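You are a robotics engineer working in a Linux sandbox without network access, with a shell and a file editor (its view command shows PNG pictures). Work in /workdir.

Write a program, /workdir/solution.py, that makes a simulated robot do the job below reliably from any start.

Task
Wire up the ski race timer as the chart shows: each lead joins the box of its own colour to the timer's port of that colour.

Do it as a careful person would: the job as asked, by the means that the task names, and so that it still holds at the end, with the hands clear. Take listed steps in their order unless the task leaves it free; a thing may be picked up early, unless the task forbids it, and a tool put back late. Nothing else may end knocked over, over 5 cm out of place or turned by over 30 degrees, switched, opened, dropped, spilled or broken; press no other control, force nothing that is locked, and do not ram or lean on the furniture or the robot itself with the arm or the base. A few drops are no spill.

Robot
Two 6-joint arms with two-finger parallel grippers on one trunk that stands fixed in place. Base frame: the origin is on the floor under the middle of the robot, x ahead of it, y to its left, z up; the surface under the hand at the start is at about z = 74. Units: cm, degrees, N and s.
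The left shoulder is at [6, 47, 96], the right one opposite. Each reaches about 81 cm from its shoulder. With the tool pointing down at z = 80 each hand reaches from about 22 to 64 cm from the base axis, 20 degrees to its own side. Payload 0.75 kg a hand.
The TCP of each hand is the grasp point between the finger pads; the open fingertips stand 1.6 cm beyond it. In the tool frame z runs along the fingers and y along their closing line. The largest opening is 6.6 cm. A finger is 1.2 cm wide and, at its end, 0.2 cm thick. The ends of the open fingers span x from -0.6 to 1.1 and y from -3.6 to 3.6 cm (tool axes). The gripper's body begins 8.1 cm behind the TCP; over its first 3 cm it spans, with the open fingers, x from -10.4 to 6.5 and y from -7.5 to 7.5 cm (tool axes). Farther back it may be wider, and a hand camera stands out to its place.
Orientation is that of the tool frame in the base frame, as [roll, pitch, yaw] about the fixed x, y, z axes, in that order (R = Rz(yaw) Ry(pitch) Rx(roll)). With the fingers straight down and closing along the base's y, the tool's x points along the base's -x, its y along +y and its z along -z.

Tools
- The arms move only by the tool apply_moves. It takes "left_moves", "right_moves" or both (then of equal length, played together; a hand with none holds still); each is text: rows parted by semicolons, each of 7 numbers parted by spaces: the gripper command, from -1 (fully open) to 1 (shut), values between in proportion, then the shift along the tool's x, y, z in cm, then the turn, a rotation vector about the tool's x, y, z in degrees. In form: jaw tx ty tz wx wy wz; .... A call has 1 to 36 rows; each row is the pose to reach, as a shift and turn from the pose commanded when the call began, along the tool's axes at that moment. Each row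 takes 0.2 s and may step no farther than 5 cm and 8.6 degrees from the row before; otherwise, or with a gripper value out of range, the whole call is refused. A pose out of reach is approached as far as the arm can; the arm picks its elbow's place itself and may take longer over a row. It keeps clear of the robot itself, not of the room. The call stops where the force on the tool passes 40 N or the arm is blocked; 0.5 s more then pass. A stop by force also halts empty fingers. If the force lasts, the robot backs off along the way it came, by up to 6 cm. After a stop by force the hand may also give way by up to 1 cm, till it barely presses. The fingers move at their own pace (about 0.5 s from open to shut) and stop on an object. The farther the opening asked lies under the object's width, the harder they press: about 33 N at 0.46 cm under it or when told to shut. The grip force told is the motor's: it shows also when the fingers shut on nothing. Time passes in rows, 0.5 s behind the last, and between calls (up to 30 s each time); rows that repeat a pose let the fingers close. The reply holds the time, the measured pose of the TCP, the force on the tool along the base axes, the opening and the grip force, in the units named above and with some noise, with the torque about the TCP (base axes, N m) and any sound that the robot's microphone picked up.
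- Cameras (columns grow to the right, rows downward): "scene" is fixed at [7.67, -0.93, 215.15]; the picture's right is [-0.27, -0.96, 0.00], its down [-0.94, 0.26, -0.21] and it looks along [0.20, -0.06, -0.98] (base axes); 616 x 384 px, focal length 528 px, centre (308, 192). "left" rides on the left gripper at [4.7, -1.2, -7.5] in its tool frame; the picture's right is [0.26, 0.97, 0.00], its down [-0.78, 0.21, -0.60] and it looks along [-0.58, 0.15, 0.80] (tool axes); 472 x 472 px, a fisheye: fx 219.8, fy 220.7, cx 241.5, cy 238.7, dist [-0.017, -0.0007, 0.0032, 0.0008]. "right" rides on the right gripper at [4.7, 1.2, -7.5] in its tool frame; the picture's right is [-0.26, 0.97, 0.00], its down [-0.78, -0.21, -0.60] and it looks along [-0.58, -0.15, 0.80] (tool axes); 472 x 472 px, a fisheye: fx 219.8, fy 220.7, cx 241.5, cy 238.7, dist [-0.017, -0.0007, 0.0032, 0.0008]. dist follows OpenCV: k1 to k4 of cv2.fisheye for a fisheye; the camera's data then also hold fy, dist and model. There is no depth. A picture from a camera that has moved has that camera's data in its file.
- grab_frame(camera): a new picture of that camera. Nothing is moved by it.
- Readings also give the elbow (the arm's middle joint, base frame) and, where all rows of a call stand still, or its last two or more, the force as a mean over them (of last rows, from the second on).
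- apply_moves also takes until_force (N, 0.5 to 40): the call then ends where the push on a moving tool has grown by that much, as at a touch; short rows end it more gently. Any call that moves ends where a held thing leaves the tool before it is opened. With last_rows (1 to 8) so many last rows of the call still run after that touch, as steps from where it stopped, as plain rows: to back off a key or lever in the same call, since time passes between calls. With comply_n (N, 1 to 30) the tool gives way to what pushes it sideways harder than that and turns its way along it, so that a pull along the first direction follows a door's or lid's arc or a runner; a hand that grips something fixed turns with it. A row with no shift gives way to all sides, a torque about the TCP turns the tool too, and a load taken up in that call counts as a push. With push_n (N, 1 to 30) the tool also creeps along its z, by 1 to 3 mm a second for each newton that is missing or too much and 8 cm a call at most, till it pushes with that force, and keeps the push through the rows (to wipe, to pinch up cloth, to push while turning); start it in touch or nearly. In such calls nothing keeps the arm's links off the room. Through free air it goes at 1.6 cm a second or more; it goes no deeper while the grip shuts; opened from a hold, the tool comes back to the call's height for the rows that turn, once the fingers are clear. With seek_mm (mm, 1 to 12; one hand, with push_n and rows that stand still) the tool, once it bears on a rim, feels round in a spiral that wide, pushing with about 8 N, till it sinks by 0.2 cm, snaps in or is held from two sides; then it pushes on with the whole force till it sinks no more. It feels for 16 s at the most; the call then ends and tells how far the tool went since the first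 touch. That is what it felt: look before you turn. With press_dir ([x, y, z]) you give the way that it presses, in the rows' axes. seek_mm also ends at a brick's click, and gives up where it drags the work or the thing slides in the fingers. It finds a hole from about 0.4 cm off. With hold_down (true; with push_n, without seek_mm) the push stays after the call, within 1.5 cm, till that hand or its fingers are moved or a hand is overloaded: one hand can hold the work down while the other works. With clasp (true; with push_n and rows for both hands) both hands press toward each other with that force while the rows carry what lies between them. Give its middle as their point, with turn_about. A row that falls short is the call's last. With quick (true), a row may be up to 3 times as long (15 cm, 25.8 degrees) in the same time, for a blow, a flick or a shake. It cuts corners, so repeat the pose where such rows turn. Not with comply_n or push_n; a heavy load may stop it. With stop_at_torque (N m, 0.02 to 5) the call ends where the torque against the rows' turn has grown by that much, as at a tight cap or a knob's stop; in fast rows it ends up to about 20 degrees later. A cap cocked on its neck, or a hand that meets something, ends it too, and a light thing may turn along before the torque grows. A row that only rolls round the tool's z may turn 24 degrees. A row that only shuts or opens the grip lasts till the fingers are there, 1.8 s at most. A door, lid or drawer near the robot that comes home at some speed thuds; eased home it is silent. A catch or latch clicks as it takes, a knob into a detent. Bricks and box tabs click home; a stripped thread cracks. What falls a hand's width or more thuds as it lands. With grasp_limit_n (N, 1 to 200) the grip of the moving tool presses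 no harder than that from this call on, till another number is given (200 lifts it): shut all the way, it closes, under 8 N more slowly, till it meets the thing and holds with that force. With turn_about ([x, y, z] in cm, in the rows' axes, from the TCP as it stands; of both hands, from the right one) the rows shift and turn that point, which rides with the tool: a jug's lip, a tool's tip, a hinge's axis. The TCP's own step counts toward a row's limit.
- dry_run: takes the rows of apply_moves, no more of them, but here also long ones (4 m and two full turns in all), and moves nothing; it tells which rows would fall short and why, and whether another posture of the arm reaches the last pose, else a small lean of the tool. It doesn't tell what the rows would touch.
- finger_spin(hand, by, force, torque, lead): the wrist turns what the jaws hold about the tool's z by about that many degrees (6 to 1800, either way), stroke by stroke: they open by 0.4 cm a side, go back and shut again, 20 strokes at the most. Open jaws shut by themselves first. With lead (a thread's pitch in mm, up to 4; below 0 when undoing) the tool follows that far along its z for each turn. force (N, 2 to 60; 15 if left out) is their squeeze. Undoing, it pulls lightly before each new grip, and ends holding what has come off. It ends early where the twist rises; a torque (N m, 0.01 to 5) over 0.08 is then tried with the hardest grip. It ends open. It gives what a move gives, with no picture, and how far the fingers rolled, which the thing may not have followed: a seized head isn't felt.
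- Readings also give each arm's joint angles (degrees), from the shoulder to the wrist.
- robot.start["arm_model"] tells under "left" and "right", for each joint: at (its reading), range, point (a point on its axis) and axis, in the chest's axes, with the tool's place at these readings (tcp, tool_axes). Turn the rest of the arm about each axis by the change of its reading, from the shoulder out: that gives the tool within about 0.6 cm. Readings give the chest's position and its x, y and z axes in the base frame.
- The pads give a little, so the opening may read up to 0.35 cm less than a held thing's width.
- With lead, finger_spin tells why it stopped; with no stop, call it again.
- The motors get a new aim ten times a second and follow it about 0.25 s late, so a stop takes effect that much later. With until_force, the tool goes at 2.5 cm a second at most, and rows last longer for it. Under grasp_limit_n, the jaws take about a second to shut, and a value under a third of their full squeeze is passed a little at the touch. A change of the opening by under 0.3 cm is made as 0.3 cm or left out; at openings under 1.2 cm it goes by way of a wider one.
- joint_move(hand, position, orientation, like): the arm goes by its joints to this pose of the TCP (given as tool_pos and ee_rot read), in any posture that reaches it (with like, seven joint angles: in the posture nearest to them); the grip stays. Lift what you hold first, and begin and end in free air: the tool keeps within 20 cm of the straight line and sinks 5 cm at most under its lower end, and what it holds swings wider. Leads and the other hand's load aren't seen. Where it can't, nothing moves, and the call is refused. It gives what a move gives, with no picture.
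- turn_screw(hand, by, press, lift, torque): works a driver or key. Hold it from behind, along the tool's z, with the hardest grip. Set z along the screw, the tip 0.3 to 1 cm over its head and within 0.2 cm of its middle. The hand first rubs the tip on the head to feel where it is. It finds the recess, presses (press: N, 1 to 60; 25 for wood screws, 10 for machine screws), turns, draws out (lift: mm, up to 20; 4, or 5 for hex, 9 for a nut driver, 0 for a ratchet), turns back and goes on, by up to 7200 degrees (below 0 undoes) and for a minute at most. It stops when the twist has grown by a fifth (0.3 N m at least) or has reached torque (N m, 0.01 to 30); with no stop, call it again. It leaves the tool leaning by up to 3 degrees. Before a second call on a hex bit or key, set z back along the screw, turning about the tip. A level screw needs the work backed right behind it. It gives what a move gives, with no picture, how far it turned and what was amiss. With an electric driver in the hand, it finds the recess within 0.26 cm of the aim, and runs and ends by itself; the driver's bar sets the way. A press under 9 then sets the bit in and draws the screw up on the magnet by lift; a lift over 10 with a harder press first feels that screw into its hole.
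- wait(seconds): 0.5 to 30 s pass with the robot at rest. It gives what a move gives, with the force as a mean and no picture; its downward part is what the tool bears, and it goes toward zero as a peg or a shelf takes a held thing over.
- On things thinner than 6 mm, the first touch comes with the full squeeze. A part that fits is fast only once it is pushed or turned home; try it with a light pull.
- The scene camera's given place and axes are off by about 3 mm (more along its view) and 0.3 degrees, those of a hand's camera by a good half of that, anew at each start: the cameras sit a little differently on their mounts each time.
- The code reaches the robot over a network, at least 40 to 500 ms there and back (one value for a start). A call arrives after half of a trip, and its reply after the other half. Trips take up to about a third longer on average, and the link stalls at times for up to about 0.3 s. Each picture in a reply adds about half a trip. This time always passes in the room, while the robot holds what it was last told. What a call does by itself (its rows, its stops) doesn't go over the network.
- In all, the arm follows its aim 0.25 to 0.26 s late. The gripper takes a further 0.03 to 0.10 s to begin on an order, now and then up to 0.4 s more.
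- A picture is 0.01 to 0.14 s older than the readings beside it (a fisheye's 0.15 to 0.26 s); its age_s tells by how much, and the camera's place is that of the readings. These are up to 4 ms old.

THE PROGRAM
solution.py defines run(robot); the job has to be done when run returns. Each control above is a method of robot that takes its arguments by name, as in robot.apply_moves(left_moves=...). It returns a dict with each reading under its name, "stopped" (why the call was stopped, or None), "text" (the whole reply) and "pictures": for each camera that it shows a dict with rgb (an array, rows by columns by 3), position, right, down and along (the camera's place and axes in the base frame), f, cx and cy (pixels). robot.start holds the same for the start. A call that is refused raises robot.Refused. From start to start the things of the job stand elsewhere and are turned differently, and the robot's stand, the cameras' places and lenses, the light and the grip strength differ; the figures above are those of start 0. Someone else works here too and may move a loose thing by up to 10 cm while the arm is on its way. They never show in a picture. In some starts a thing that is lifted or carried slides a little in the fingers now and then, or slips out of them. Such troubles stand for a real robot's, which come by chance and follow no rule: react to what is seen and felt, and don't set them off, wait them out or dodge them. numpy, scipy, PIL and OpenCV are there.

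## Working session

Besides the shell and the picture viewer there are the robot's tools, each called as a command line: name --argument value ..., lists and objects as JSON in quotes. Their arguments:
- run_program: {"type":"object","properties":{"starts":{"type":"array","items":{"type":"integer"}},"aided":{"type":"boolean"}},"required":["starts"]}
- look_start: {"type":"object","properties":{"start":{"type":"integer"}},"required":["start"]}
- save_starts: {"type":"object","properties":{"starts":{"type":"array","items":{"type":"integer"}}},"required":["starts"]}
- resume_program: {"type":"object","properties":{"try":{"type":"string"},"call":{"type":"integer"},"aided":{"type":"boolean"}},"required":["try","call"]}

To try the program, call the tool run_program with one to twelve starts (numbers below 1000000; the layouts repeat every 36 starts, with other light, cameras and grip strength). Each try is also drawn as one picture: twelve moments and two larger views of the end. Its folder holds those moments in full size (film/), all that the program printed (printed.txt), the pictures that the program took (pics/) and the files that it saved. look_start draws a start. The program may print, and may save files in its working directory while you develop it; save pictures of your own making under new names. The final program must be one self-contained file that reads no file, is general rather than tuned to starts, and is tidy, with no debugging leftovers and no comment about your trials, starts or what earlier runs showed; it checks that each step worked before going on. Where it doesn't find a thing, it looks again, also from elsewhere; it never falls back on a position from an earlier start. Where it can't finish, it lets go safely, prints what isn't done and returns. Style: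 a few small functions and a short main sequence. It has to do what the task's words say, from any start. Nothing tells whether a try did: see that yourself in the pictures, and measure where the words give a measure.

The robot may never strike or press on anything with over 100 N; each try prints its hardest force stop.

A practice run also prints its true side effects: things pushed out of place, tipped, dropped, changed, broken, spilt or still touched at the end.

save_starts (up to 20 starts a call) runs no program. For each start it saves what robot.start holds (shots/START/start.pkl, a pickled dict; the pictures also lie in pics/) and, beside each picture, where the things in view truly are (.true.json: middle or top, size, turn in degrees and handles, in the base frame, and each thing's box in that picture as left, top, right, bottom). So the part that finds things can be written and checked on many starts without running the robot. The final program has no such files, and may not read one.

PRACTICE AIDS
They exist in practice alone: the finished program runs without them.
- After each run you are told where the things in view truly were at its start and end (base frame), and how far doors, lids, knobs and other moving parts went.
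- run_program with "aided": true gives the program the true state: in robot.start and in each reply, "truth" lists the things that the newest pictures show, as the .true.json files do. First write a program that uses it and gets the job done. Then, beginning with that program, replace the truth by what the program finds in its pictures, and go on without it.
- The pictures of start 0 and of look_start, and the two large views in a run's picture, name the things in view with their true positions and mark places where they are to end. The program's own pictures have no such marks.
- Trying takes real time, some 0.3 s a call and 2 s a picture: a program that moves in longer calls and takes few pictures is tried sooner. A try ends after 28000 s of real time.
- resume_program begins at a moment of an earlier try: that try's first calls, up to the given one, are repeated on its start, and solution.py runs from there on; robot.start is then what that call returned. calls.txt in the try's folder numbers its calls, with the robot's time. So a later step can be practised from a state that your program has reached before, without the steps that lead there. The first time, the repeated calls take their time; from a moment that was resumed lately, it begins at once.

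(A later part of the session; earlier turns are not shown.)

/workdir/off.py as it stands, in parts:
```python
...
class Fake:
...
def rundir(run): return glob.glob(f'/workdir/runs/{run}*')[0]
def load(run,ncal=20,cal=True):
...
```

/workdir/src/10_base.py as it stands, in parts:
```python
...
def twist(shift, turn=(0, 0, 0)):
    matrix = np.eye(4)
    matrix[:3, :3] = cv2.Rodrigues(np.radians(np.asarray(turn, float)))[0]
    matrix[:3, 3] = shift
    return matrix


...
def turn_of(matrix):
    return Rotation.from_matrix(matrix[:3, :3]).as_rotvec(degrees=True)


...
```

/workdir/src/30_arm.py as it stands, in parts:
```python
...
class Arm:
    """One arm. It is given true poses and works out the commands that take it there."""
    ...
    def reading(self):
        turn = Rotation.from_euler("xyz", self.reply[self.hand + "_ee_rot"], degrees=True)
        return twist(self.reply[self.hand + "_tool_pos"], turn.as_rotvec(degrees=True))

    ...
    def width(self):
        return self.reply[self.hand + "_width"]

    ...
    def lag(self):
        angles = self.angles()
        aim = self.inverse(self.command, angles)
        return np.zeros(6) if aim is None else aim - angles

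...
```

```bash
cd /workdir && ls runs | tail -5 && ls runs/019_start2 && grep -n '^##\|TROUBLE\|plan\|measure\|close look\|stopped' runs/019_start2/dbg.txt | cut -c1-230 | tail -110
```

```text
015_start2
016_start2
017_start2
018_start12
019_start2
calls.txt
dbg.txt
film
film.png
log.pkl
pics
printed.txt
solution.py
75:  close look 178 0.3 0.18 [ 21.   -11.2   75.06] [ 20.94 -11.83  75.04] -70 -60 pitch 0.1
81:  TROUBLE the right hand holds no plug 183
82:## yellow box 191 [(0.2, [29.2, -12.8], -110)] [('left', 0)]
83:  plan left [ 29.2 -12.8] (30, 0, 0) None
84:  close look 194 0.28 0.3 [ 29.2  -12.8   75.06] [ 28.56 -12.01  75.01] -110 -129 pitch -0.1
85:  TROUBLE the plug is no longer where it was seen 194
86:## green port 202 [(0.28, [38.2, 1.2], 150), (0.27, [45.2, -9.8], -50)] [('left', 0), ('right', 23)]
87:  plan left [38.2  1.2] (30, 0, 180) (array([35.,  7.]), np.float64(90.0))
88:  close look 205 0.39 0.23 [38.2   1.2  75.06] [38.3   1.17 75.05] 150 148 pitch -0.3
94:## green port 220 [(0.3, [46.2, -10.2], -50), (0.29, [34.8, 6.8], 110)] [('left', 0), ('right', 23)]
95:  plan right [34.8  6.8] (30, 0, 0) None
96:  close look 223 0.46 0.42 [34.8   6.8  75.06] [34.54  6.74 75.03] 110 112 pitch 0.4
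102:  measure 231 0.31 held [-0.01 -0.   -0.25] [-0.01  3.18  0.4 ] socket [ 0.    0.04 -0.02] q [59.52 45.96 71.71 -5.54 35.05 71.38]
122:## green box 257 [(0.27, [46.4, -10.2], -50)] [('left', 8)]
123:  plan right [ 46.4 -10.2] (30, 24, 0) (array([37.,  1.]), np.float64(0.0))
124:  close look 260 0.41 0.35 [ 46.4  -10.2   75.06] [ 46.42 -10.2   75.07] -50 -53 pitch 0.6
130:## green box 275 [(0.28, [37.4, 1.0], -10)] [('left', 8)]
131:  plan left [37.4  1. ] (30, 0, 0) None
132:  close look 278 0.44 0.39 [37.4   1.   75.06] [37.48  0.91 75.03] -10 -9 pitch 0.1
138:  TROUBLE the left hand holds no plug 283
139:## green box 291 [(0.14, [45.4, 5.4], 180)] [('left', 8)]
140:  plan left [45.4  5.4] (30, 24, 180) (array([35., -1.]), np.float64(0.0))
141:  close look 294 0.26 0.23 [45.4   5.4  75.06] [40.96  7.13 75.09] 180 51 pitch 0.6
142:  TROUBLE the plug is no longer where it was seen 294
143:## green box 302 [(0.22, [44.6, 5.4], 180)] [('left', 8)]
144:  plan left [44.6  5.4] (30, 24, 180) (array([31., -1.]), np.float64(0.0))
145:  close look 305 0.22 0.23 [44.6   5.4  75.06] [41.    7.09 75.07] 180 49 pitch 0.8
146:  TROUBLE the plug is no longer where it was seen 305
147:## green box 313 [(0.29, [40.8, 0.0], -20)] [('left', 8)]
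148:  plan left [40.8  0. ] (30, 0, 0) None
149:  close look 316 0.44 0.37 [40.8   0.   75.06] [40.75 -0.06 75.04] -20 -19 pitch 0.8
155:  measure 324 0.3 held [ 0.9  -0.1  -0.04] [-0.01 -2.44 -0.28] socket [0.   0.02 0.01] q [ 29.66   7.84 133.8  -32.36  29.09  52.31]
171:  measure 342 0.29 held [ 0.92 -0.11  0.01] [-0.01 -2.4  -0.26] socket [ 0.   -0.04  0.01] q [ 29.7    8.52 133.9  -32.6   29.19  51.79]
192:  measure 365 0.29 held [ 0.91 -0.09 -0.  ] [-0.01 -2.36 -0.37] socket [ 0.   -0.08  0.01] q [ 29.99   8.72 133.61 -32.67  29.45  52.1 ]
218:  TROUBLE the pin did not find the hole 391
219:## green box 399 [(0.43, [37.0, 36.2], 80)] [('left', 8)]
220:  plan left [37.  36.2] (30, 0, 0) None
221:  close look 402 0.52 0.41 [37.   36.2  75.06] [36.87 35.95 75.05] 80 82 pitch 0.5
227:  measure 410 0.35 held [-0.15 -0.05 -0.03] [-0.01 -3.43 -0.18] socket [ 0.    0.02 -0.02] q [ 29.84   8.87 133.22 -31.1   28.64  51.99]
243:  measure 428 0.34 held [-0.16 -0.1  -0.04] [-0.01 -2.76 -0.27] socket [ 0.   -0.09  0.  ] q [ 29.65   8.39 133.5  -31.99  28.8   51.24]
264:  measure 451 0.33 held [-0.17 -0.07 -0.04] [-0.01 -3.27 -0.29] socket [ 0.   -0.09 -0.01] q [ 29.65   8.38 133.6  -32.35  28.71  51.5 ]
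290:  TROUBLE the pin did not find the hole 477
291:## green box 485 [(0.36, [38.6, 34.8], 60)] [('left', 8)]
292:  plan left [38.6 34.8] (30, 0, 0) None
293:  close look 488 0.53 0.42 [38.6  34.8  75.06] [38.51 34.7  75.04] 60 61 pitch 0.7
299:  measure 496 0.31 held [ 0.08 -0.11 -0.07] [-0.   -1.77 -0.09] socket [ 0.   -0.03  0.01] q [ 30.04   8.33 133.16 -31.46  29.15  51.81]
315:  measure 514 0.32 held [ 0.03 -0.11 -0.04] [-0.   -1.61 -0.16] socket [ 0.   -0.02 -0.  ] q [ 29.75   8.43 132.99 -31.12  29.28  50.43]
336:  measure 537 0.33 held [ 0.2  -0.05  0.07] [-0.01 -2.84 -0.32] socket [ 0.   -0.03  0.  ] q [ 29.86   8.65 133.35 -32.57  29.37  51.94]
362:  TROUBLE the pin did not find the hole 563
363:## green box 571 [(0.37, [40.2, 34.2], 60)] [('left', 8)]
364:  plan left [40.2 34.2] (30, 0, 0) None
365:  close look 574 0.53 0.4 [40.2  34.2  75.06] [40.15 34.06 75.04] 60 59 pitch 0.6
371:  measure 582 0.34 held [ 0.05 -0.07 -0.08] [ 0.01 -1.37  0.52] socket [ 0.   -0.1   0.04] q [ 30.     8.85 133.01 -32.07  29.24  52.09]
387:  measure 600 0.34 held [ 0.09 -0.1  -0.12] [-0.   -5.89 -0.01] socket [ 0.   -0.12 -0.02] q [ 29.8    8.6  133.62 -32.45  29.05  51.55]
409:  measure 624 0.34 held [ 0.09 -0.08 -0.15] [-0.01 -5.69 -0.2 ] socket [0.   0.02 0.01] q [ 29.92   8.4  133.51 -32.31  28.83  51.61]
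435:  TROUBLE the pin did not find the hole 650
436:## red port 658 [(0.46, [44.0, 3.4], -80), (0.46, [40.6, 3.6], -70)] [('left', 0), ('right', 8)]
437:  plan left [40.6  3.6] (30, 0, 0) None
438:  close look 661 0.69 0.57 [40.6   3.6  75.06] [40.67  3.7  75.06] -70 -63 pitch 0.5
444:  measure 669 0.4 held [ 0.77 -0.12  0.12] [-0.02 -4.87 -0.51] socket [0.   0.05 0.03] q [ 60.71  42.42  75.55 -17.6   54.64  66.57]
461:  measure 688 0.39 held [ 0.8  -0.09  0.06] [-0.   -5.14 -0.01] socket [ 0.    0.08 -0.03] q [ 60.76  41.87  76.1  -20.19  53.73  69.47]
480:## red box 713 [(0.5, [44.4, 1.8], -100)] [('right', 0)]
481:  TROUBLE no plug lies where it can be grasped 713
482:## red box 721 [(0.43, [44.4, 1.6], -90)] [('right', 0)]
483:  TROUBLE no plug lies where it can be grasped 721
484:## red box 729 [(0.49, [44.4, 1.6], -100)] [('right', 0)]
485:  TROUBLE no plug lies where it can be grasped 729
486:## red box 737 [(0.49, [44.4, 1.8], -100)] [('right', 0)]
487:  TROUBLE no plug lies where it can be grasped 737
488:## red box 745 [(0.44, [44.4, 1.6], -90)] [('right', 0)]
489:  TROUBLE no plug lies where it can be grasped 745
490:## red box 753 [(0.43, [44.4, 1.6], -100)] [('right', 0)]
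491:  TROUBLE no plug lies where it can be grasped 753
492:## red box 761 [(0.49, [44.4, 1.8], -100)] [('right', 0)]
493:  TROUBLE no plug lies where it can be grasped 761
494:## red box 769 [(0.42, [44.4, 1.6], -90)] [('right', 0)]
495:  TROUBLE no plug lies where it can be grasped 769
496:## blue port 777 [(0.36, [29.4, 22.6], 50), (0.36, [28.0, 16.4], -100)] [('right', 0), ('left', -23)]
497:  plan left [29.4 22.6] (30, 0, 0) None
498:  close look 780 0.46 0.34 [29.4  22.6  75.06] [27.08 18.72 75.1 ] 50 -125 pitch -6.2
504:  measure 789 0.36 held [ 0.55 -0.16 -0.02] [-0.01 -1.92 -0.6 ] socket [ 0.   -0.08 -0.02] q [61.58 46.44 71.81 -6.78 32.83 66.85]
520:  call 805 apply_moves stopped: stopped in row 3 (left hand): the force on the tool passed its limit at 40 N (the readings are from after the stop); the commanded pose is now the measured one
522:  call 806 apply_moves stopped: stopped in row 5 (left hand): the force on the tool passed its limit at 40 N (the readings are from after the stop); the commanded pose is now the measured one
524:## blue box 813 [(0.4, [30.0, -12.8], -150)] [('right', -8)]
525:  plan right [ 30.  -12.8] (30, 0, 0) None
526:  close look 816 0.55 0.53 [ 30.   -12.8   75.06] [ 30.17 -12.84  75.  ] -150 -150 pitch 0.1
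532:  measure 824 0.42 held [-0.07 -0.01 -0.18] [ 0.   -1.12  0.36] socket [ 0.   -0.01  0.06] q [ 26.62   9.24 133.83 -27.68  28.71  53.28]
550:  measure 844 0.44 held [-0.12  0.03 -0.11] [ 0.   -1.25  0.01] socket [0.   0.06 0.04] q [ 25.36   9.54 133.04 -30.19  30.01  53.53]
567:  call 861 apply_moves stopped: stopped in row 3 (right hand): the force on the tool passed its limit at 40 N (the readings are from after the stop); the commanded pose is now the measured one
569:  call 862 apply_moves stopped: stopped in row 3 (right hand): the force on the tool passed its limit at 40 N (the readings are from after the stop); the commanded pose is now the measured one
571:  call 863 apply_moves stopped: stopped in row 3 (right hand): the force on the tool passed its limit at 40 N (the readings are from after the stop); the commanded pose is now the measured one
573:  call 864 apply_moves stopped: stopped in row 3 (right hand): the force on the tool passed its limit at 40 N (the readings are from after the stop); the commanded pose is now the measured one
575:  call 865 apply_moves stopped: stopped in row 3 (right hand): the force on the tool passed its limit at 40 N (the readings are from after the stop); the commanded pose is now the measured one
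577:  call 866 apply_moves stopped: stopped in row 3 (right hand): the force on the tool passed its limit at 40 N (the readings are from after the stop); the commanded pose is now the measured one
579:  call 867 apply_moves stopped: stopped in row 3 (right hand): the force on the tool passed its limit at 40 N (the readings are from after the stop); the commanded pose is now the measured one
580:  TROUBLE the right hand holds no plug 867
581:## blue box 875 [(0.4, [48.2, -38.2], 0)] [('right', -8)]
582:  TROUBLE no plug lies where it can be grasped 875
583:## blue box 883 [(0.42, [47.6, -37.6], 0)] [('right', -8)]
584:  TROUBLE no plug lies where it can be grasped 883
585:## blue box 891 [(0.37, [47.4, -39.4], 0)] [('right', -8)]
586:  TROUBLE no plug lies where it can be grasped 891
587:## blue box 899 [(0.37, [48.4, -38.0], 0)] [('right', -8)]
588:  TROUBLE no plug lies where it can be grasped 899
589:## blue box 907 [(0.45, [47.6, -37.6], 0)] [('right', -8)]
590:  TROUBLE no plug lies where it can be grasped 907
591:## blue box 915 [(0.37, [47.4, -39.4], 0)] [('right', -8)]
592:  TROUBLE no plug lies where it can be grasped 915
593:## blue box 923 [(0.4, [48.2, -38.0], 0)] [('right', -8)]
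594:  TROUBLE no plug lies where it can be grasped 923
```

```bash
cd /workdir && sed -n 1,75p runs/019_start2/dbg.txt | cut -c1-220; cat runs/019_start2/printed.txt | head
```

```text
cal 0.6536784741144415 [-0.85 -0.39  0.02  0.86  1.33  0.62  0.01  0.09 -0.15 -0.03  0.08  0.05] [ 1.51 -0.3  -0.17 -2.67 -1.11 -2.01  0.14 -0.15  0.21 -0.06  0.   -0.04] height 74.33933369723033 {('green', 'port'): [49.
## yellow port 48 [(0.49, [38.6, -20.6], 90), (0.43, [43.4, -20.4], 90)] [('right', 0), ('left', -8)]
  plan right [ 38.6 -20.6] (30, 0, 0) None
  close look 51 0.67 0.64 [ 38.6  -20.6   75.06] [ 38.55 -20.45  75.05] 90 92 pitch 0.8
   descend 3.5 [-0.12  0.2  -0.04]
   descend 2.4 [ 0.01  0.15 -0.18]
   descend 1.7 [-0.09  0.24 -0.13]
   down [-0.07  0.2   0.06] [-14.9, -11.2, 19.4]
   width 1.36 56
  measure 59 0.49 held [-0.    0.07 -0.03] [-0.   -1.33 -0.12] socket [0.   0.02 0.01] q [ 58.61  42.16  75.08 -15.83  56.94  71.08]
   near -3.5 [-3.68 -0.18  1.07]
   near -2.2 [-2.33 -0.47  0.26]
   near -1.4 [-1.43 -0.18  0.13]
   near -0.9 [-0.91  0.13  0.25]
   near -0.5 [-0.45  0.03  0.18]
   pic 65 [-0.16 -2.09 -0.59 -0.24  0.08  0.25] [ 0.21 -0.37 -0.32 -0.2  -0.1   0.04]
   touch -0.15 [-0.19  0.07  0.12] [-7.0, -9.2, 1.5]
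   touch 0.2 [0.1  0.01 0.02] [-7.7, -10.4, 2.1]
   touch 0.5 [0.15 0.08 0.03] [-10.4, -11.5, 3.8]
   sweep 69 0.15 [0.67 0.01 0.13] [-2.2, -0.4, 0.3]
   push 70 8 [0.98 0.02 0.17] [ 0.18 -0.69  0.73] [-8.8, -2.8, 2.0] 1.36 None
   push 71 12 [1.26 0.05 0.16] [ 0.44 -0.71  0.56] [-13.7, -3.2, 0.7] 1.34 None
   push 72 16 [1.61 0.04 0.18] [ 0.77 -1.02  0.66] [-16.3, -1.8, -0.8] 1.34 None
   push 73 20 [1.75 0.06 0.21] [ 1.22 -0.95  0.39] [-22.7, -1.9, -0.3] 1.34 None
   push 74 24 [1.88 0.13 0.19] [ 1.48 -0.97  0.33] [-29.7, -8.2, -1.6] 1.34 None
   push 75 28 [2.   0.13 0.18] [ 1.66 -0.98  0.02] [-31.9, -8.9, 0.1] 1.34 None
   push 76 32 [2.21 0.14 0.21] [ 1.92 -1.2  -0.23] [-31.7, -7.0, -1.5] 1.34 None
   push 77 36 [2.73 0.16 0.29] [ 1.85 -1.99 -0.01] [-27.1, -1.2, -3.4] 1.34 None
  call 78 apply_moves stopped: stopped in row 3 (right hand): the force on the tool passed its limit at 40 N (the readings are from after the stop); the commanded pose is now the measured one
   push 78 36 [3.02 0.05 0.26] [ 1.66 -2.19 -0.21] [-3.9, -6.4, -0.5] 1.34 snap
## yellow box 85 [(0.47, [39.6, -16.2], 10)] [('left', 0)]
  plan right [ 39.6 -16.2] (30, 0, 0) (array([35.,  3.]), np.float64(45.0))
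  close look 88 0.72 0.59 [ 39.6  -16.2   75.06] [ 39.69 -16.15  75.1 ] 10 15 pitch 1.1
   descend 3.5 [0.38 0.18 0.64]
   descend 2.4 [0.21 0.02 0.09]
   descend 1.7 [-0.13 -0.08 -0.11]
   down [-0.02 -0.05  0.06] [-6.0, -4.2, 9.8]
   width 1.36 93
## yellow box 103 [(0.45, [20.2, -7.0], 110)] [('left', 0)]
  plan right [20.2 -7. ] (30, 24, 0) (array([39., 13.]), np.float64(0.0))
  close look 106 0.28 0.17 [20.2  -7.   75.06] [20.82 -8.49 75.03] 110 -59 pitch 1.0
  TROUBLE the plug is no longer where it was seen 106
## yellow box 114 [(0.23, [41.6, -1.0], 60)] [('left', 0)]
  plan right [41.6 -1. ] (30, 0, 0) (array([33., -1.]), np.float64(-45.0))
  close look 117 0.39 0.23 [41.6  -1.   75.06] [43.61 -0.97 75.07] 60 3 pitch 0.1
   descend 3.5 [-0.13  0.08  0.17]
   descend 2.4 [0.15 0.42 0.86]
   descend 1.7 [-0.03  0.18  0.42]
   down [0.11 0.21 0.36] [-6.1, -8.2, 7.9]
   width 0.2 122
  TROUBLE the right hand holds no plug 122
## yellow box 130 [(0.25, [39.2, -3.4], -130)] [('left', 0)]
  plan right [39.2 -3.4] (30, 0, 180) (array([29., -1.]), np.float64(-90.0))
  close look 133 0.31 0.24 [39.2  -3.4  75.06] [39.57 -3.18 75.04] -130 -137 pitch -0.6
   descend 3.5 [0.01 0.05 0.05]
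   descend 2.4 [ 0.05 -0.01  0.21]
   descend 1.7 [ 0.14 -0.01  0.05]
   down [-0.12 -0.08  0.15] [-4.3, -6.5, 7.3]
   width 0.19 138
  TROUBLE the right hand holds no plug 138
## yellow box 146 [(0.44, [36.2, 3.8], 90)] [('left', 0)]
  plan right [36.2  3.8] (30, 0, 0) (array([31.,  1.]), np.float64(45.0))
  close look 149 0.54 0.51 [36.2   3.8  75.06] [36.15  3.86 75.04] 90 87 pitch -0.2
   descend 3.5 [-0.02 -0.1   0.05]
   descend 2.4 [-0.01  0.14 -0.06]
   descend 1.7 [-0.01  0.1   0.02]
   down [-0.04  0.05  0.07] [-6.7, -10.2, 8.3]
   width 1.33 154
## yellow box 164 [(0.5, [20.8, -6.0], 70)] [('left', 0)]
  plan left [20.8 -6. ] (30, -24, 180) (array([35.,  9.]), np.float64(90.0))
  close look 167 0.2 0.21 [20.8  -6.   75.06] [23.79 -4.75 75.04] 70 30 pitch 0.4
  TROUBLE the plug is no longer where it was seen 167
## yellow box 175 [(0.26, [21.0, -11.2], -70)] [('left', 0)]
  plan right [ 21.  -11.2] (30, 24, 180) (array([35., -1.]), np.float64(-90.0))
  close look 178 0.3 0.18 [ 21.   -11.2   75.06] [ 20.94 -11.83  75.04] -70 -60 pitch 0.1
done 4
```

```bash
cd /workdir && sed -n 155,192p runs/019_start2/dbg.txt | cut -c1-200; echo ...; sed -n 444,479p runs/019_start2/dbg.txt | cut -c1-200; echo ...; sed -n 504,580p runs/019_start2/dbg.txt | cut -c1-160
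```

```text
  measure 324 0.3 held [ 0.9  -0.1  -0.04] [-0.01 -2.44 -0.28] socket [0.   0.02 0.01] q [ 29.66   7.84 133.8  -32.36  29.09  52.31]
   near -3.5 [-3.84 -0.84  1.88]
   near -2.2 [-3.8  -0.13  0.3 ]
   near -1.4 [-3.15 -0.2  -0.26]
   near -0.9 [-1.68 -0.44  0.26]
   near -0.5 [-1.11 -0.45  0.21]
   pic 330 [ 0.17 -2.17 -0.56 -3.5  -1.52  1.16] [ 0.51  1.5   0.65 -1.58 -1.96  1.5 ]
   touch -0.15 [-0.46 -0.71  0.38] [-5.6, 2.0, 2.8]
   sweep 332 0.15 [-0.49 -0.42  0.35] [-1.6, 0.3, 0.3]
   sweep 333 0.08 [-0.44 -0.37  0.39] [-0.5, 1.8, 1.3]
   sweep 334 0.01 [-0.37 -0.39  0.36] [-1.2, 1.0, 1.8]
   sweep 335 -0.06 [-0.34 -0.46  0.4 ] [-2.0, 0.4, 2.7]
   sweep 336 -0.13 [-0.27 -0.47  0.39] [-2.6, 1.2, 2.4]
   sweep 337 -0.2 [-0.37 -0.43  0.19] [-3.6, 2.2, 2.6]
   sweep 338 -0.27 [-0.14 -0.39  0.31] [2.0, -1.1, 0.9]
   sweep 339 -0.34 [-0.21 -0.36  0.11] [-4.3, 2.0, 2.5]
  measure 342 0.29 held [ 0.92 -0.11  0.01] [-0.01 -2.4  -0.26] socket [ 0.   -0.04  0.01] q [ 29.7    8.52 133.9  -32.6   29.19  51.79]
   near -3.5 [-4.25 -0.23  1.56]
   near -2.2 [-2.52 -0.58  1.24]
   near -1.4 [-1.87 -0.48  0.65]
   near -0.9 [-1.39 -0.52  0.53]
   near -0.5 [-0.9  -0.37  0.41]
   pic 348 [ 0.28 -0.2  -0.35 -3.5  -1.6   1.16] [ 0.41  1.5   0.84 -1.58 -1.72  1.5 ]
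   touch -0.15 [-0.59 -0.51  0.41] [-5.1, 2.6, 3.1]
   sweep 350 0.25 [-0.72 -0.51  0.32] [-0.2, 0.4, 0.0]
   sweep 351 0.18 [-0.71 -0.51  0.35] [3.3, -2.0, 0.6]
   sweep 352 0.11 [-0.79 -0.55  0.28] [-1.9, 0.8, 0.3]
   sweep 353 0.04 [-0.89 -0.55  0.19] [-0.5, 0.7, -0.7]
   sweep 354 -0.03 [-0.83 -0.51  0.24] [1.2, -1.7, -0.1]
   sweep 355 -0.1 [-0.84 -0.52  0.24] [1.2, -1.9, 1.0]
   sweep 356 -0.17 [-0.94 -0.54  0.15] [-0.9, 0.8, 1.9]
   sweep 357 -0.24 [-0.92 -0.61  0.17] [0.6, -0.2, 0.0]
   sweep 358 -0.31 [-0.98 -0.57  0.07] [-0.2, -0.3, 0.7]
   sweep 359 -0.38 [-0.96 -0.58  0.08] [0.2, 0.4, 2.2]
   sweep 360 -0.45 [-1.03 -0.6   0.01] [-0.2, 0.5, 3.2]
   sweep 361 -0.52 [-1.05 -0.58 -0.05] [0.8, -0.1, 0.8]
   sweep 362 -0.59 [-1.16 -0.59 -0.18] [-3.7, 1.8, 1.8]
  measure 365 0.29 held [ 0.91 -0.09 -0.  ] [-0.01 -2.36 -0.37] socket [ 0.   -0.08  0.01] q [ 29.99   8.72 133.61 -32.67  29.45  52.1 ]
...
  measure 669 0.4 held [ 0.77 -0.12  0.12] [-0.02 -4.87 -0.51] socket [0.   0.05 0.03] q [ 60.71  42.42  75.55 -17.6   54.64  66.57]
   near -3.5 [-3.58 -0.28  1.22]
   near -2.2 [-2.71  0.47 -0.24]
   near -1.4 [-2.21 -0.58 -0.3 ]
   near -0.9 [-0.83 -0.3   0.1 ]
   near -0.5 [-0.6  -0.37 -0.01]
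   pic 675 [ 0.25 -0.88 -0.75 -1.88 -2.24  0.34] [ 0.37  1.11  0.6  -1.3  -2.75  1.43]
   touch -0.15 [-0.04 -0.61  0.25] [-7.1, 10.2, 2.2]
   touch 0.2 [-0.01 -0.73  0.17] [-11.6, 12.2, 2.2]
   sweep 678 0.15 [-0.01 -0.74  0.13] [-7.3, 2.8, 1.6]
   sweep 679 0.08 [ 0.   -0.77  0.12] [-10.7, 8.2, 2.3]
   sweep 680 0.01 [ 0.01 -0.91  0.09] [-7.8, 2.0, 2.8]
   sweep 681 -0.06 [ 0.01 -0.87  0.05] [-7.4, 3.0, 3.1]
   sweep 682 -0.13 [-0.01 -0.95 -0.01] [-9.6, 6.5, 2.1]
   sweep 683 -0.2 [-0.03 -1.   -0.06] [-7.4, -0.3, 2.7]
   sweep 684 -0.27 [ 0.   -1.02 -0.14] [-9.2, 5.3, 2.0]
   sweep 685 -0.34 [ 0.01 -0.94 -0.16] [-5.7, -1.0, 3.1]
  measure 688 0.39 held [ 0.8  -0.09  0.06] [-0.   -5.14 -0.01] socket [ 0.    0.08 -0.03] q [ 60.76  41.87  76.1  -20.19  53.73  69.47]
   near -3.5 [-3.68  0.29  1.06]
   near -2.2 [-2.05 -0.45  0.91]
   near -1.4 [-1.52 -0.18  0.54]
   near -0.9 [-0.81 -0.29  0.39]
   near -0.5 [-0.51 -0.18  0.33]
   pic 694 [ 0.14 -1.63  0.05 -1.89 -2.07  1.4 ] [ 0.45  0.7   0.88 -1.41 -2.75  1.5 ]
   touch -0.15 [-0.12 -0.33  0.27] [-7.5, 9.9, 1.1]
   touch 0.2 [ 0.06 -0.4   0.29] [-6.4, 5.6, 2.4]
   touch 0.5 [ 0.04 -0.48  0.21] [-8.8, 8.2, 2.2]
   sweep 698 0.25 [ 0.79 -0.03  0.32] [-1.0, 1.9, 0.5]
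   push 699 8 [1.02 0.05 0.34] [-0.87 -0.05 -0.61] [-14.0, 10.2, 1.3] 1.34 None
   push 700 12 [1.29 0.02 0.26] [-1.6   0.17 -0.55] [-11.0, -0.2, 1.4] 1.34 None
   push 701 16 [1.5  0.03 0.24] [-2.23  0.17 -0.45] [-18.4, 2.9, 0.0] 1.34 None
   push 702 20 [1.87 0.01 0.19] [-3.05  0.27 -0.23] [-20.9, 0.5, 0.0] 1.33 None
   push 703 20 [2.19 0.02 0.14] [-3.78  0.46 -0.07] [-24.0, 3.4, -0.2] 1.33 None
   push 704 24 [2.51 0.02 0.15] [-4.24  0.46 -0.09] [-28.2, 8.5, -0.2] 1.33 None
   push 705 28 [2.93 0.   0.2 ] [-4.42  0.06 -0.29] [-29.7, 7.6, -1.3] 1.34 None
   push 706 28 [3.26 0.02 0.23] [-4.69 -0.14 -0.32] [-31.2, 6.8, -1.6] 1.33 snap
...
  measure 789 0.36 held [ 0.55 -0.16 -0.02] [-0.01 -1.92 -0.6 ] socket [ 0.   -0.08 -0.02] q [61.58 46.44 71.81 -6.78 32.83 66.85]
   near -3.5 [-4.52  0.48  0.35]
   near -2.2 [-2.67  0.65 -0.1 ]
   near -1.4 [-1.49 -0.4   0.12]
   near -0.9 [-1.66  0.11 -0.32]
   near -0.5 [-0.55  0.08  0.16]
   pic 795 [ 0.21 -0.54 -0.7  -3.02 -1.9   0.03] [ 0.58  1.09  0.62 -1.   -1.82  1.42]
   touch -0.15 [-0.39 -0.12 -0.14] [-7.8, 11.8, 1.4]
   sweep 797 0.15 [0.15 0.15 0.09] [-2.0, 2.2, 2.9]
   sweep 798 0.08 [0.71 0.07 0.16] [-4.9, 5.3, 3.7]
   push 799 8 [0.95 0.06 0.18] [ 0.41  0.5  -1.8 ] [-11.5, 5.5, 1.8] 1.33 None
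   push 800 12 [1.15 0.05 0.15] [ 0.55  0.86 -2.23] [-18.7, 10.0, 2.3] 1.34 None
   push 801 16 [ 1.39 -0.01  0.09] [ 0.42  1.24 -2.58] [-23.0, 9.7, 3.8] 1.33 None
   push 802 20 [ 1.6  -0.05  0.03] [ 0.37  1.57 -2.79] [-23.3, 4.0, 1.9] 1.33 None
   push 803 24 [ 1.82 -0.1  -0.01] [ 0.23  1.81 -2.86] [-28.8, 9.7, 2.5] 1.34 None
   push 804 28 [ 2.08 -0.08 -0.07] [ 0.31  1.87 -2.91] [-34.8, 14.6, 2.9] 1.34 None
  call 805 apply_moves stopped: stopped in row 3 (left hand): the force on the tool passed its limit at 40 N (the readings are from after the stop); the command
   push 805 32 [ 2.19 -0.14 -0.21] [ 0.21  1.84 -2.64] [2.5, -5.4, 5.0] 1.34 None
  call 806 apply_moves stopped: stopped in row 5 (left hand): the force on the tool passed its limit at 40 N (the readings are from after the stop); the command
   push 806 36 [ 3.12 -0.2  -0.09] [-0.53  0.86 -2.79] [1.8, -5.5, 6.0] 1.34 snap
## blue box 813 [(0.4, [30.0, -12.8], -150)] [('right', -8)]
  plan right [ 30.  -12.8] (30, 0, 0) None
  close look 816 0.55 0.53 [ 30.   -12.8   75.06] [ 30.17 -12.84  75.  ] -150 -150 pitch 0.1
   descend 3.5 [ 0.26 -0.45 -0.1 ]
   descend 2.4 [ 0.14 -0.5   0.03]
   descend 1.7 [ 0.08 -0.49  0.13]
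   down [ 0.29 -0.47 -0.01] [1.9, 0.6, 12.2]
   width 1.34 821
  measure 824 0.42 held [-0.07 -0.01 -0.18] [ 0.   -1.12  0.36] socket [ 0.   -0.01  0.06] q [ 26.62   9.24 133.83 -27.68  28.71  53.28]
   near -3.5 [-3.81  0.43  1.26]
   near -2.2 [-2.61  0.18  0.6 ]
   near -1.4 [-1.41  0.5   0.55]
   near -0.9 [-1.14  0.37  0.25]
   near -0.5 [-0.34  0.46  0.38]
   pic 830 [-0.46 -0.86 -0.41 -3.4  -0.04 -0.06] [ 0.47  1.5   0.64 -2.25 -0.44  1.49]
   touch -0.15 [-0.    0.44  0.31] [-5.6, -1.1, 2.2]
   touch 0.2 [0.18 0.34 0.17] [-5.3, -0.9, 1.6]
   touch 0.5 [ 0.27  0.4  -0.  ] [-15.1, -2.1, 6.8]
   sweep 834 0.15 [ 0.27  0.5  -0.07] [-10.6, 0.7, 2.7]
   sweep 835 0.08 [ 0.28  0.56 -0.07] [-9.7, 0.3, 2.4]
   sweep 836 0.01 [ 0.28  0.63 -0.13] [-9.7, 1.3, 1.5]
   sweep 837 -0.06 [ 0.28  0.64 -0.18] [-12.4, 0.2, 2.2]
   sweep 838 -0.13 [ 0.26  0.64 -0.3 ] [-11.7, -2.5, 2.3]
   sweep 839 -0.2 [ 0.27  0.62 -0.36] [-9.4, 1.0, 0.5]
   sweep 840 -0.27 [ 0.28  0.61 -0.42] [-9.0, 1.5, 0.6]
   sweep 841 -0.34 [ 0.31  0.62 -0.46] [-11.4, 1.8, 3.1]
  measure 844 0.44 held [-0.12  0.03 -0.11] [ 0.   -1.25  0.01] socket [0.   0.06 0.04] q [ 25.36   9.54 133.04 -30.19  30.01  53.53]
   near -3.5 [-3.52  0.36  1.55]
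   near -2.2 [-2.16 -0.03  0.99]
   near -1.4 [-1.26  0.38  0.81]
   near -0.9 [-0.96  0.33  0.51]
   near -0.5 [-0.52  0.03  0.42]
   pic 850 [-0.15 -0.23 -0.56 -3.01  0.16 -0.06] [ 0.35  1.5   0.56 -3.01  0.45  1.5 ]
   touch -0.15 [-0.09  0.22  0.4 ] [-5.9, -0.9, 2.4]
   touch 0.2 [0.23 0.22 0.42] [-6.7, -2.7, 3.2]
   touch 0.5 [0.37 0.1  0.1 ] [-9.9, -4.1, 2.5]
   sweep 854 0.25 [0.6  0.05 0.15] [-3.7, -2.1, -1.4]
   sweep 855 0.18 [0.87 0.05 0.21] [-5.4, -1.4, -1.1]
   push 856 8 [1.   0.07 0.22] [-1.77 -0.02  3.18] [-11.0, -4.1, 0.4] 1.33 None
   push 857 12 [1.06 0.08 0.23] [-2.17  0.04  3.9 ] [-20.3, -5.2, 0.3] 1.33 None
   push 858 16 [1.08 0.12 0.19] [-2.49  0.33  4.3 ] [-28.5, -2.9, 3.6] 1.34 None
   push 859 20 [1.1  0.21 0.15] [-2.78  0.72  5.26] [-35.4, -4.0, 3.1] 1.34 None
   push 860 24 [1.11 0.26 0.11] [-3.01  0.92  5.7 ] [-37.6, -4.2, 4.3] 1.36 None
  call 861 apply_moves stopped: stopped in row 3 (right hand): the force on the tool passed its limit at 40 N (the readings are from after the stop); the comman
   push 861 28 [1.11 0.17 0.08] [-2.96  1.38  5.19] [-3.8, 0.5, 2.1] 1.34 None
  call 862 apply_moves stopped: stopped in row 3 (right hand): the force on the tool passed its limit at 40 N (the readings are from after the stop); the comman
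   push 862 32 [1.65 0.19 0.03] [-3.48  0.85  5.75] [8.7, 0.9, 1.4] 1.34 None
  call 863 apply_moves stopped: stopped in row 3 (right hand): the force on the tool passed its limit at 40 N (the readings are from after the stop); the comman
   push 863 32 [1.73 0.2  0.01] [-3.98  0.48  6.03] [0.3, 0.1, 1.3] 1.34 None
  call 864 apply_moves stopped: stopped in row 3 (right hand): the force on the tool passed its limit at 40 N (the readings are from after the stop); the comman
   push 864 36 [ 1.82  0.21 -0.12] [-4.22  0.37  5.98] [-3.2, -0.1, 4.2] 1.34 None
  call 865 apply_moves stopped: stopped in row 3 (right hand): the force on the tool passed its limit at 40 N (the readings are from after the stop); the comman
   push 865 36 [ 2.21  0.24 -0.04] [-4.45 -0.06  6.07] [7.6, 0.9, -0.1] 1.34 None
  call 866 apply_moves stopped: stopped in row 3 (right hand): the force on the tool passed its limit at 40 N (the readings are from after the stop); the comman
   push 866 36 [2.7  0.38 0.05] [-5.03 -0.73  6.64] [-4.5, -1.3, 7.3] 1.34 None
  call 867 apply_moves stopped: stopped in row 3 (right hand): the force on the tool passed its limit at 40 N (the readings are from after the stop); the comman
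  TROUBLE the right hand holds no plug 867
```

```bash
cd /workdir && cat > w1.py <<'E'
from off import *
st,lg=pickle.load(open(rundir(sys.argv[1])+'/log.pkl','rb'))
rob=Fake(st);arms={h:Arm(rob,h) for h in('left','right')}
hand=sys.argv[2];a=arms[hand];lo,hi=int(sys.argv[3]),int(sys.argv[4])
for n,(nm,kw,r) in enumerate(lg):
    if nm=='grab_frame' or not isinstance(r,dict): continue
    a.reply=r
    if nm=='joint_move':
        if kw['hand']==hand:
            a.command=twist(kw['position'],Rotation.from_euler('xyz',kw['orientation'],degrees=True).as_rotvec(degrees=True))
        continue
    if hand+'_moves' in kw:
        rows=[[float(x) for x in row.split()] for row in kw[hand+'_moves'].split(';')]
        a.command=a.command@twist(rows[-1][1:4],rows[-1][4:])
        if r['stopped']: a.command=a.reading()
        d=a.command@inv(a.reading())
        if lo<=n+1<=hi: print(n+1,len(rows),'pos',a.reading()[:3,3].round(1),'dp',a.command[:3,3]-a.reading()[:3,3],'dw',turn_of(d),'lag',a.lag(),'w',a.width(), 'STOP' if r['stopped'] else '')
E
python3 w1.py 019 left 1 340 | cut -c1-170 | awk 'NR%2==0'
```

```text
5 17 pos [35.9 18.  92.5] dp [ 0.08 -0.03  1.51] dw [-1.4  -1.83  0.2 ] lag [-0.03 -2.25  0.26  0.14 -0.33 -0.02] w 6.6 
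9 11 pos [37.9  8.2 91.9] dp [ 0.26 -0.4   0.7 ] dw [-0.8  -0.63  0.03] lag [ 0.05 -0.17 -0.88 -0.14  0.08  0.14] w 6.6 
13 5 pos [32.6 14.4 86.3] dp [ 0.33 -0.16  1.67] dw [-1.94 -0.95  0.44] lag [-0.32 -2.23 -0.15  0.09  0.23 -0.03] w 6.6 
17 7 pos [33.2 32.7 90.1] dp [ 0.44 -0.14  1.25] dw [-1.11 -1.77  0.52] lag [-0.19 -1.74 -0.66 -0.    0.36  0.29] w 6.6 
21 7 pos [34.  30.  99.9] dp [ 0.21 -0.21  0.57] dw [-0.45 -0.55  0.02] lag [ 0.08 -0.13 -0.89  0.05  0.32  0.06] w 6.6 
47 9 pos [ 40.1  16.2 100.6] dp [ 0.08 -0.03  0.66] dw [-0.72 -0.72  0.2 ] lag [-0.07 -0.65 -0.27  0.05 -0.1   0.13] w 6.6 
84 9 pos [ 40.3  16.8 100.4] dp [-0.11 -0.5   0.91] dw [-0.77 -1.27 -0.08] lag [ 0.69 -0.64 -0.76 -0.28 -0.05  0.62] w 6.6 
102 9 pos [ 40.2  16.6 100.5] dp [-0.11 -0.53  1.05] dw [-0.66 -1.12 -0.24] lag [ 0.71 -0.47 -1.28 -0.28  0.49  0.47] w 6.6 
107 3 pos [ 31.5  37.9 100.8] dp [-0.3  -0.08  1.03] dw [-0.64 -1.97 -0.37] lag [ 0.47 -2.21  0.02 -0.1   0.12  0.11] w 2.52 
113 11 pos [35.2 23.4 96.9] dp [ 0.2  -0.62  0.86] dw [-0.81 -1.29 -0.69] lag [ 0.63 -0.39 -1.11 -0.19 -0.01 -0.  ] w 6.6 
123 3 pos [ 31.   37.8 100.7] dp [0.02 0.02 1.07] dw [-0.49 -1.82 -0.19] lag [ 0.09 -1.58 -0.64 -0.19  0.34 -0.07] w 2.52 
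129 5 pos [38.4 31.4 98.7] dp [ 0.3  -0.35  0.91] dw [-0.69 -1.61  0.01] lag [ 0.35 -0.71 -0.89 -0.11 -0.15  0.38] w 6.56 
139 3 pos [ 31.3  37.8 100.8] dp [-0.17 -0.    1.09] dw [-0.53 -1.96 -0.44] lag [ 0.27 -2.02 -0.27 -0.19  0.27 -0.14] w 2.5 
145 9 pos [ 40.   16.3 100.6] dp [ 0.12 -0.21  1.1 ] dw [-0.57 -1.05 -0.04] lag [ 0.23 -0.46 -1.37 -0.3   0.68  0.19] w 6.6 
163 9 pos [ 40.4  16.4 100.8] dp [-0.3  -0.32  1.03] dw [-0.61 -1.2  -0.17] lag [ 0.7  -1.07 -0.31 -0.37  0.09  0.54] w 6.6 
168 3 pos [21.2 -5.7 83.8] dp [-0.25 -0.16 -1.05] dw [-0.63 -0.87 -0.26] lag [ 0.46  0.6   0.93  0.31 -2.14 -1.49] w 2.5 
172 13 pos [35.4 23.3 98. ] dp [-0.09  0.18 -0.21] dw [-1.42 -2.37 -0.17] lag [ 0.06 -1.86  2.94 -0.36 -3.81 -0.05] w 6.54 
184 3 pos [ 31.3  38.  101.9] dp [-0.14 -0.07 -0.77] dw [-0.64 -1.92 -0.16] lag [ 0.31 -1.3   2.69 -0.1  -3.41  0.22] w 2.55 
190 5 pos [38.3 31.5 99.4] dp [ 0.3  -0.44 -0.83] dw [-0.6  -1.38 -0.29] lag [ 0.46  0.26  1.34 -0.09 -3.1   0.24] w 6.54 
195 3 pos [ 28.7 -12.6  81.7] dp [-0.04 -0.32 -0.85] dw [-0.88 -0.73 -0.13] lag [ 0.24  0.71  0.51  0.48 -2.18 -1.1 ] w 2.55 
199 17 pos [ 40.8  15.8 102. ] dp [-0.46  0.24  0.65] dw [-1.59 -2.17  0.23] lag [ 0.3  -3.06  3.48 -0.33 -3.09  0.57] w 6.54 
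206 2 pos [36.9  0.6 79.5] dp [-0.03 -0.06 -1.16] dw [-0.21 -1.   -0.62] lag [ 0.23  1.33  0.63 -4.26 -2.15  3.76] w 2.55 
208 2 pos [36.7  1.5 77. ] dp [-0.22 -0.36 -1.1 ] dw [-0.45 -0.59 -0.45] lag [ 0.48  1.57 -0.07 -3.59 -1.65  3.69] w 2.55 
210 3 pos [36.2  1.2 75.9] dp [ 0.15 -0.03 -2.08] dw [ 0.22 -0.08 -0.06] lag [-0.09  3.   -0.92 -3.45 -1.5   3.44] w 1.36 
212 23 pos [34.7  8.2 79.4] dp [-0.04 -0.22 -1.25] dw [-0.18 -0.79 -0.34] lag [ 0.39  1.72  0.14  2.36 -2.16 -2.97] w 1.34 
214 4 pos [34.4  8.2 75.7] dp [ 0.16 -0.6  -1.2 ] dw [-0.93 -1.06 -0.23] lag [ 0.43  2.18 -0.63  4.9  -2.06 -5.27] w 1.34 
216 7 pos [35.4  8.  88.9] dp [ 0.2 -0.8  1.2] dw [-2.37 -2.7  -0.32] lag [ 0.64 -1.28  0.37  0.96 -2.57 -1.36] w 2.55 
221 9 pos [ 32.2  37.5 102.2] dp [-0.29  0.1  -0.82] dw [-0.68 -2.2  -0.14] lag [ 0.12 -1.86  3.34 -0.17 -3.78  0.08] w 6.54 
258 9 pos [ 32.1  37.7 101.7] dp [-0.28 -0.17 -0.61] dw [-0.75 -2.09 -0.11] lag [ 0.58 -1.66  2.75 -0.07 -3.3   0.54] w 6.54 
277 11 pos [35.7 -0.1 82.7] dp [-0.12 -0.3  -0.99] dw [-0.52 -0.66 -0.63] lag [ 0.33  1.07  0.5  -1.99 -1.91  1.99] w 6.54 
280 2 pos [35.8  0.7 77.6] dp [ 0.01 -0.31 -0.88] dw [-0.33 -0.8  -0.42] lag [ 0.29  1.31 -0.21 -2.13 -1.17  2.05] w 2.55 
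282 3 pos [35.6  1.  75.8] dp [ 0.2  -0.2  -1.96] dw [-0.43 -0.64 -0.17] lag [ 0.01  2.76 -0.67 -2.89 -1.96  3.15] w 2.45 
284 3 pos [35.5  0.6 75.9] dp [ 0.32  0.15 -1.98] dw [ 0.06 -0.45  0.18] lag [-0.24  2.64 -0.47 -2.56 -1.55  2.79] w 2.47 
288 14 pos [35.8 23.1 97.7] dp [-0.32  0.11 -0.03] dw [-1.13 -1.78 -0.54] lag [ 0.28 -1.82  2.5  -0.24 -2.78 -0.17] w 6.6 
295 3 pos [44.1  4.3 81.6] dp [ 0.1  -0.3  -0.78] dw [-0.5  -1.02 -0.51] lag [ 0.24  0.75  0.33 -1.   -1.53  1.33] w 2.53 
299 11 pos [ 38.8  31.5 100. ] dp [-0.32  0.05 -0.  ] dw [-1.28 -2.63 -0.31] lag [ 0.16 -2.42  2.99 -0.03 -3.5  -0.05] w 6.54 
306 3 pos [43.3  3.8 81.5] dp [ 0.07 -0.36 -0.66] dw [-0.59 -1.02 -0.56] lag [ 0.29  0.65  0.31 -1.   -1.52  1.27] w 2.53 
310 7 pos [ 40.9  15.9 102.1] dp [-0.58  0.36  0.65] dw [-1.73 -2.01 -0.25] lag [ 0.19 -3.43  4.03 -0.08 -3.25  0.02] w 6.54 
317 2 pos [39.2 -0.1 78.7] dp [-0.12 -0.35 -1.01] dw [-0.46 -0.88 -0.4 ] lag [ 0.45  1.31  0.11 -2.64 -1.66  2.72] w 2.53 
319 2 pos [39.   0.1 76.7] dp [ 0.1  -0.44 -0.79] dw [-0.87 -1.09 -0.26] lag [ 0.29  1.28 -0.22 -2.89 -1.68  2.99] w 2.53 
321 3 pos [38.9 -0.3 75.9] dp [ 0.17  0.1  -1.98] dw [ 0.37 -0.44  0.08] lag [-0.02  2.65 -0.66 -2.76 -1.22  2.8 ] w 1.34 
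323 15 pos [37.3 35.2 82.6] dp [ 0.15 -0.27 -1.53] dw [ 0.08 -0.44 -0.41] lag [ 0.44  2.99  0.29 -4.46 -2.84  4.86] w 1.34 
326 3 pos [39.  35.4 80.4] dp [ 0.57 -0.4  -1.09] dw [-0.29 -1.25  0.04] lag [ 0.38  2.87 -0.5  -9.71 -1.24 10.46] w 1.34 
328 3 pos [41.  35.  80.2] dp [ 0.6  -0.38 -1.05] dw [-0.48 -1.37 -0.32] lag [ 0.15  2.6  -0.38 -9.83 -1.64 10.11] w 1.34 
331 2 pos [42.3 34.8 80.2] dp [ 0.6  -0.33 -0.92] dw [-0.49 -1.45 -0.13] lag [ 0.13  2.31 -0.34 -9.39 -1.5   9.78] w 1.34 
333 10 pos [42.3 34.9 80.3] dp [ 0.35 -0.34 -0.9 ] dw [-0.48 -1.23 -0.42] lag [ 0.23  1.98  0.06 -8.68 -1.63  8.95] w 1.34 
335 10 pos [42.4 34.8 80.3] dp [ 0.37 -0.27 -1.03] dw [-0.39 -1.11 -0.07] lag [ 0.2   2.27 -0.07 -8.87 -1.45  9.41] w 1.33 
337 10 pos [42.4 34.9 80.1] dp [ 0.48 -0.27 -0.99] dw [-0.42 -1.29 -0.37] lag [ 0.07  2.26 -0.12 -9.32 -1.65  9.46] w 1.33 
339 10 pos [42.5 35.  80. ] dp [ 0.46 -0.33 -1.04] dw [-0.32 -1.08 -0.43] lag [ 0.18  2.39 -0.28 -8.77 -1.47  8.92] w 1.33 
```

```bash
cd /workdir && python3 w1.py 019 left 163 172 | cut -c1-170; python3 - <<'E'
import pickle,re,collections
st,lg=pickle.load(open('/workdir/runs/019_start2/log.pkl','rb'))
print(lg[165][2].keys())
print(lg[165][2]['text'][:900])
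c=collections.defaultdict(list)
for n,(nm,kw,r) in enumerate(lg):
    if isinstance(r,dict) and nm!='grab_frame':
        first=r['text'].split('time_s')[0]
        c[re.sub(r'[-\d.]+','#',first)].append(n+1)
        for k in r: c['key '+k].append(n+1)
for k,v in c.items():
    if len(v)<400: print(repr(k[:330]),len(v),v[:12])
E
```

```text
163 9 pos [ 40.4  16.4 100.8] dp [-0.3  -0.32  1.03] dw [-0.61 -1.2  -0.17] lag [ 0.7  -1.07 -0.31 -0.37  0.09  0.54] w 6.6 
166 20 pos [21.2 -5.7 83.9] dp [-0.29 -0.16 -1.2 ] dw [-0.63 -0.87 -0.36] lag [ 0.5   0.74  0.97  0.35 -2.24 -1.67] w 6.6 
168 3 pos [21.2 -5.7 83.8] dp [-0.25 -0.16 -1.05] dw [-0.63 -0.87 -0.26] lag [ 0.46  0.6   0.93  0.31 -2.14 -1.49] w 2.5 
169 4 pos [20.9 -5.7 90.3] dp [ 0.03 -0.51  1.57] dw [-3.21 -2.01 -0.58] lag [ 0.29 -1.97  0.55  0.19 -1.71 -1.71] w 2.5 
172 13 pos [35.4 23.3 98. ] dp [-0.09  0.18 -0.21] dw [-1.42 -2.37 -0.17] lag [ 0.06 -1.86  2.94 -0.36 -3.81 -0.05] w 6.54 
dict_keys(['stopped', 'text', 'time_s', 'left_tool_pos', 'left_ee_rot', 'left_contact_force', 'left_torque', 'left_width', 'left_grip_force', 'left_joint angles', 'left_elbow', 'left hand out of reach, approached as far as the arm can', 'right_tool_pos', 'right_ee_rot', 'right_contact_force', 'right_torque', 'right_width', 'right_grip_force', 'right_joint angles', 'right_elbow', "left joints allow a turn about the tool's z of", 'chest position', 'chest axes', 'stops so far', 'pictures'])
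time_s: 310.9
left_tool_pos: [21.22, -5.72, 83.91]
left_ee_rot: [-154.2, 27.4, 81.1]
left_contact_force: [3.6, -1.3, 2.8]
left_torque: [0.17, 0.05, -0.14]
left_width: 6.6
left_grip_force: 0.1
left_joint angles: [61.4, 44.8, 0.0, 71.2, 40.8, 65.9, -61.9]
left_elbow: [18.22, 24.7, 113.1]
left hand out of reach, approached as far as the arm can: row 19 (row 19: the arm would meet the robot's body; short by 1.8 cm and 0.0 degrees)
right_tool_pos: [30.47, -37.98, 101.18]
right_ee_rot: [176.9, -2.2, 176.7]
right_contact_force: [5.1, 2.5, 1.4]
right_torque: [-0.02, 0.13, -0.04]
right_width: 6.53
right_grip_force: 0.0
right_joint angles: [17.4, -17.1, 0.0, 117.3, 3.8, 80.8, 20.0]
right_elbow: [3.0, -47.88, 126.39]
left joints allow a turn about the tool's z of: [0.0, -130.0]
chest position: [-0.0, 0.01, 96.01]
chest axes: [[1.0, 0.0, 0.0], [0.0, 1.0, 0.0], [0.0, 0.0, 1.0]]
stops so far: 1, the h
"key right joints allow a turn about the tool's z of" 280 [24, 26, 28, 30, 32, 34, 36, 38, 40, 42, 44, 45]
'key left_mean force' 177 [56, 70, 71, 72, 73, 74, 75, 76, 77, 78, 79, 80]
'key right_mean force' 177 [56, 70, 71, 72, 73, 74, 75, 76, 77, 78, 79, 80]
'key heard' 4 [78, 250, 706, 806]
'key stopped in row 3 (right hand)' 8 [78, 861, 862, 863, 864, 865, 866, 867]
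'key right hand out of reach, approached as far as the arm can' 1 [105]
'key left hand out of reach, approached as far as the arm can' 1 [166]
'key stopped in row 3 (left hand)' 1 [805]
'key stopped in row 5 (left hand)' 1 [806]
```

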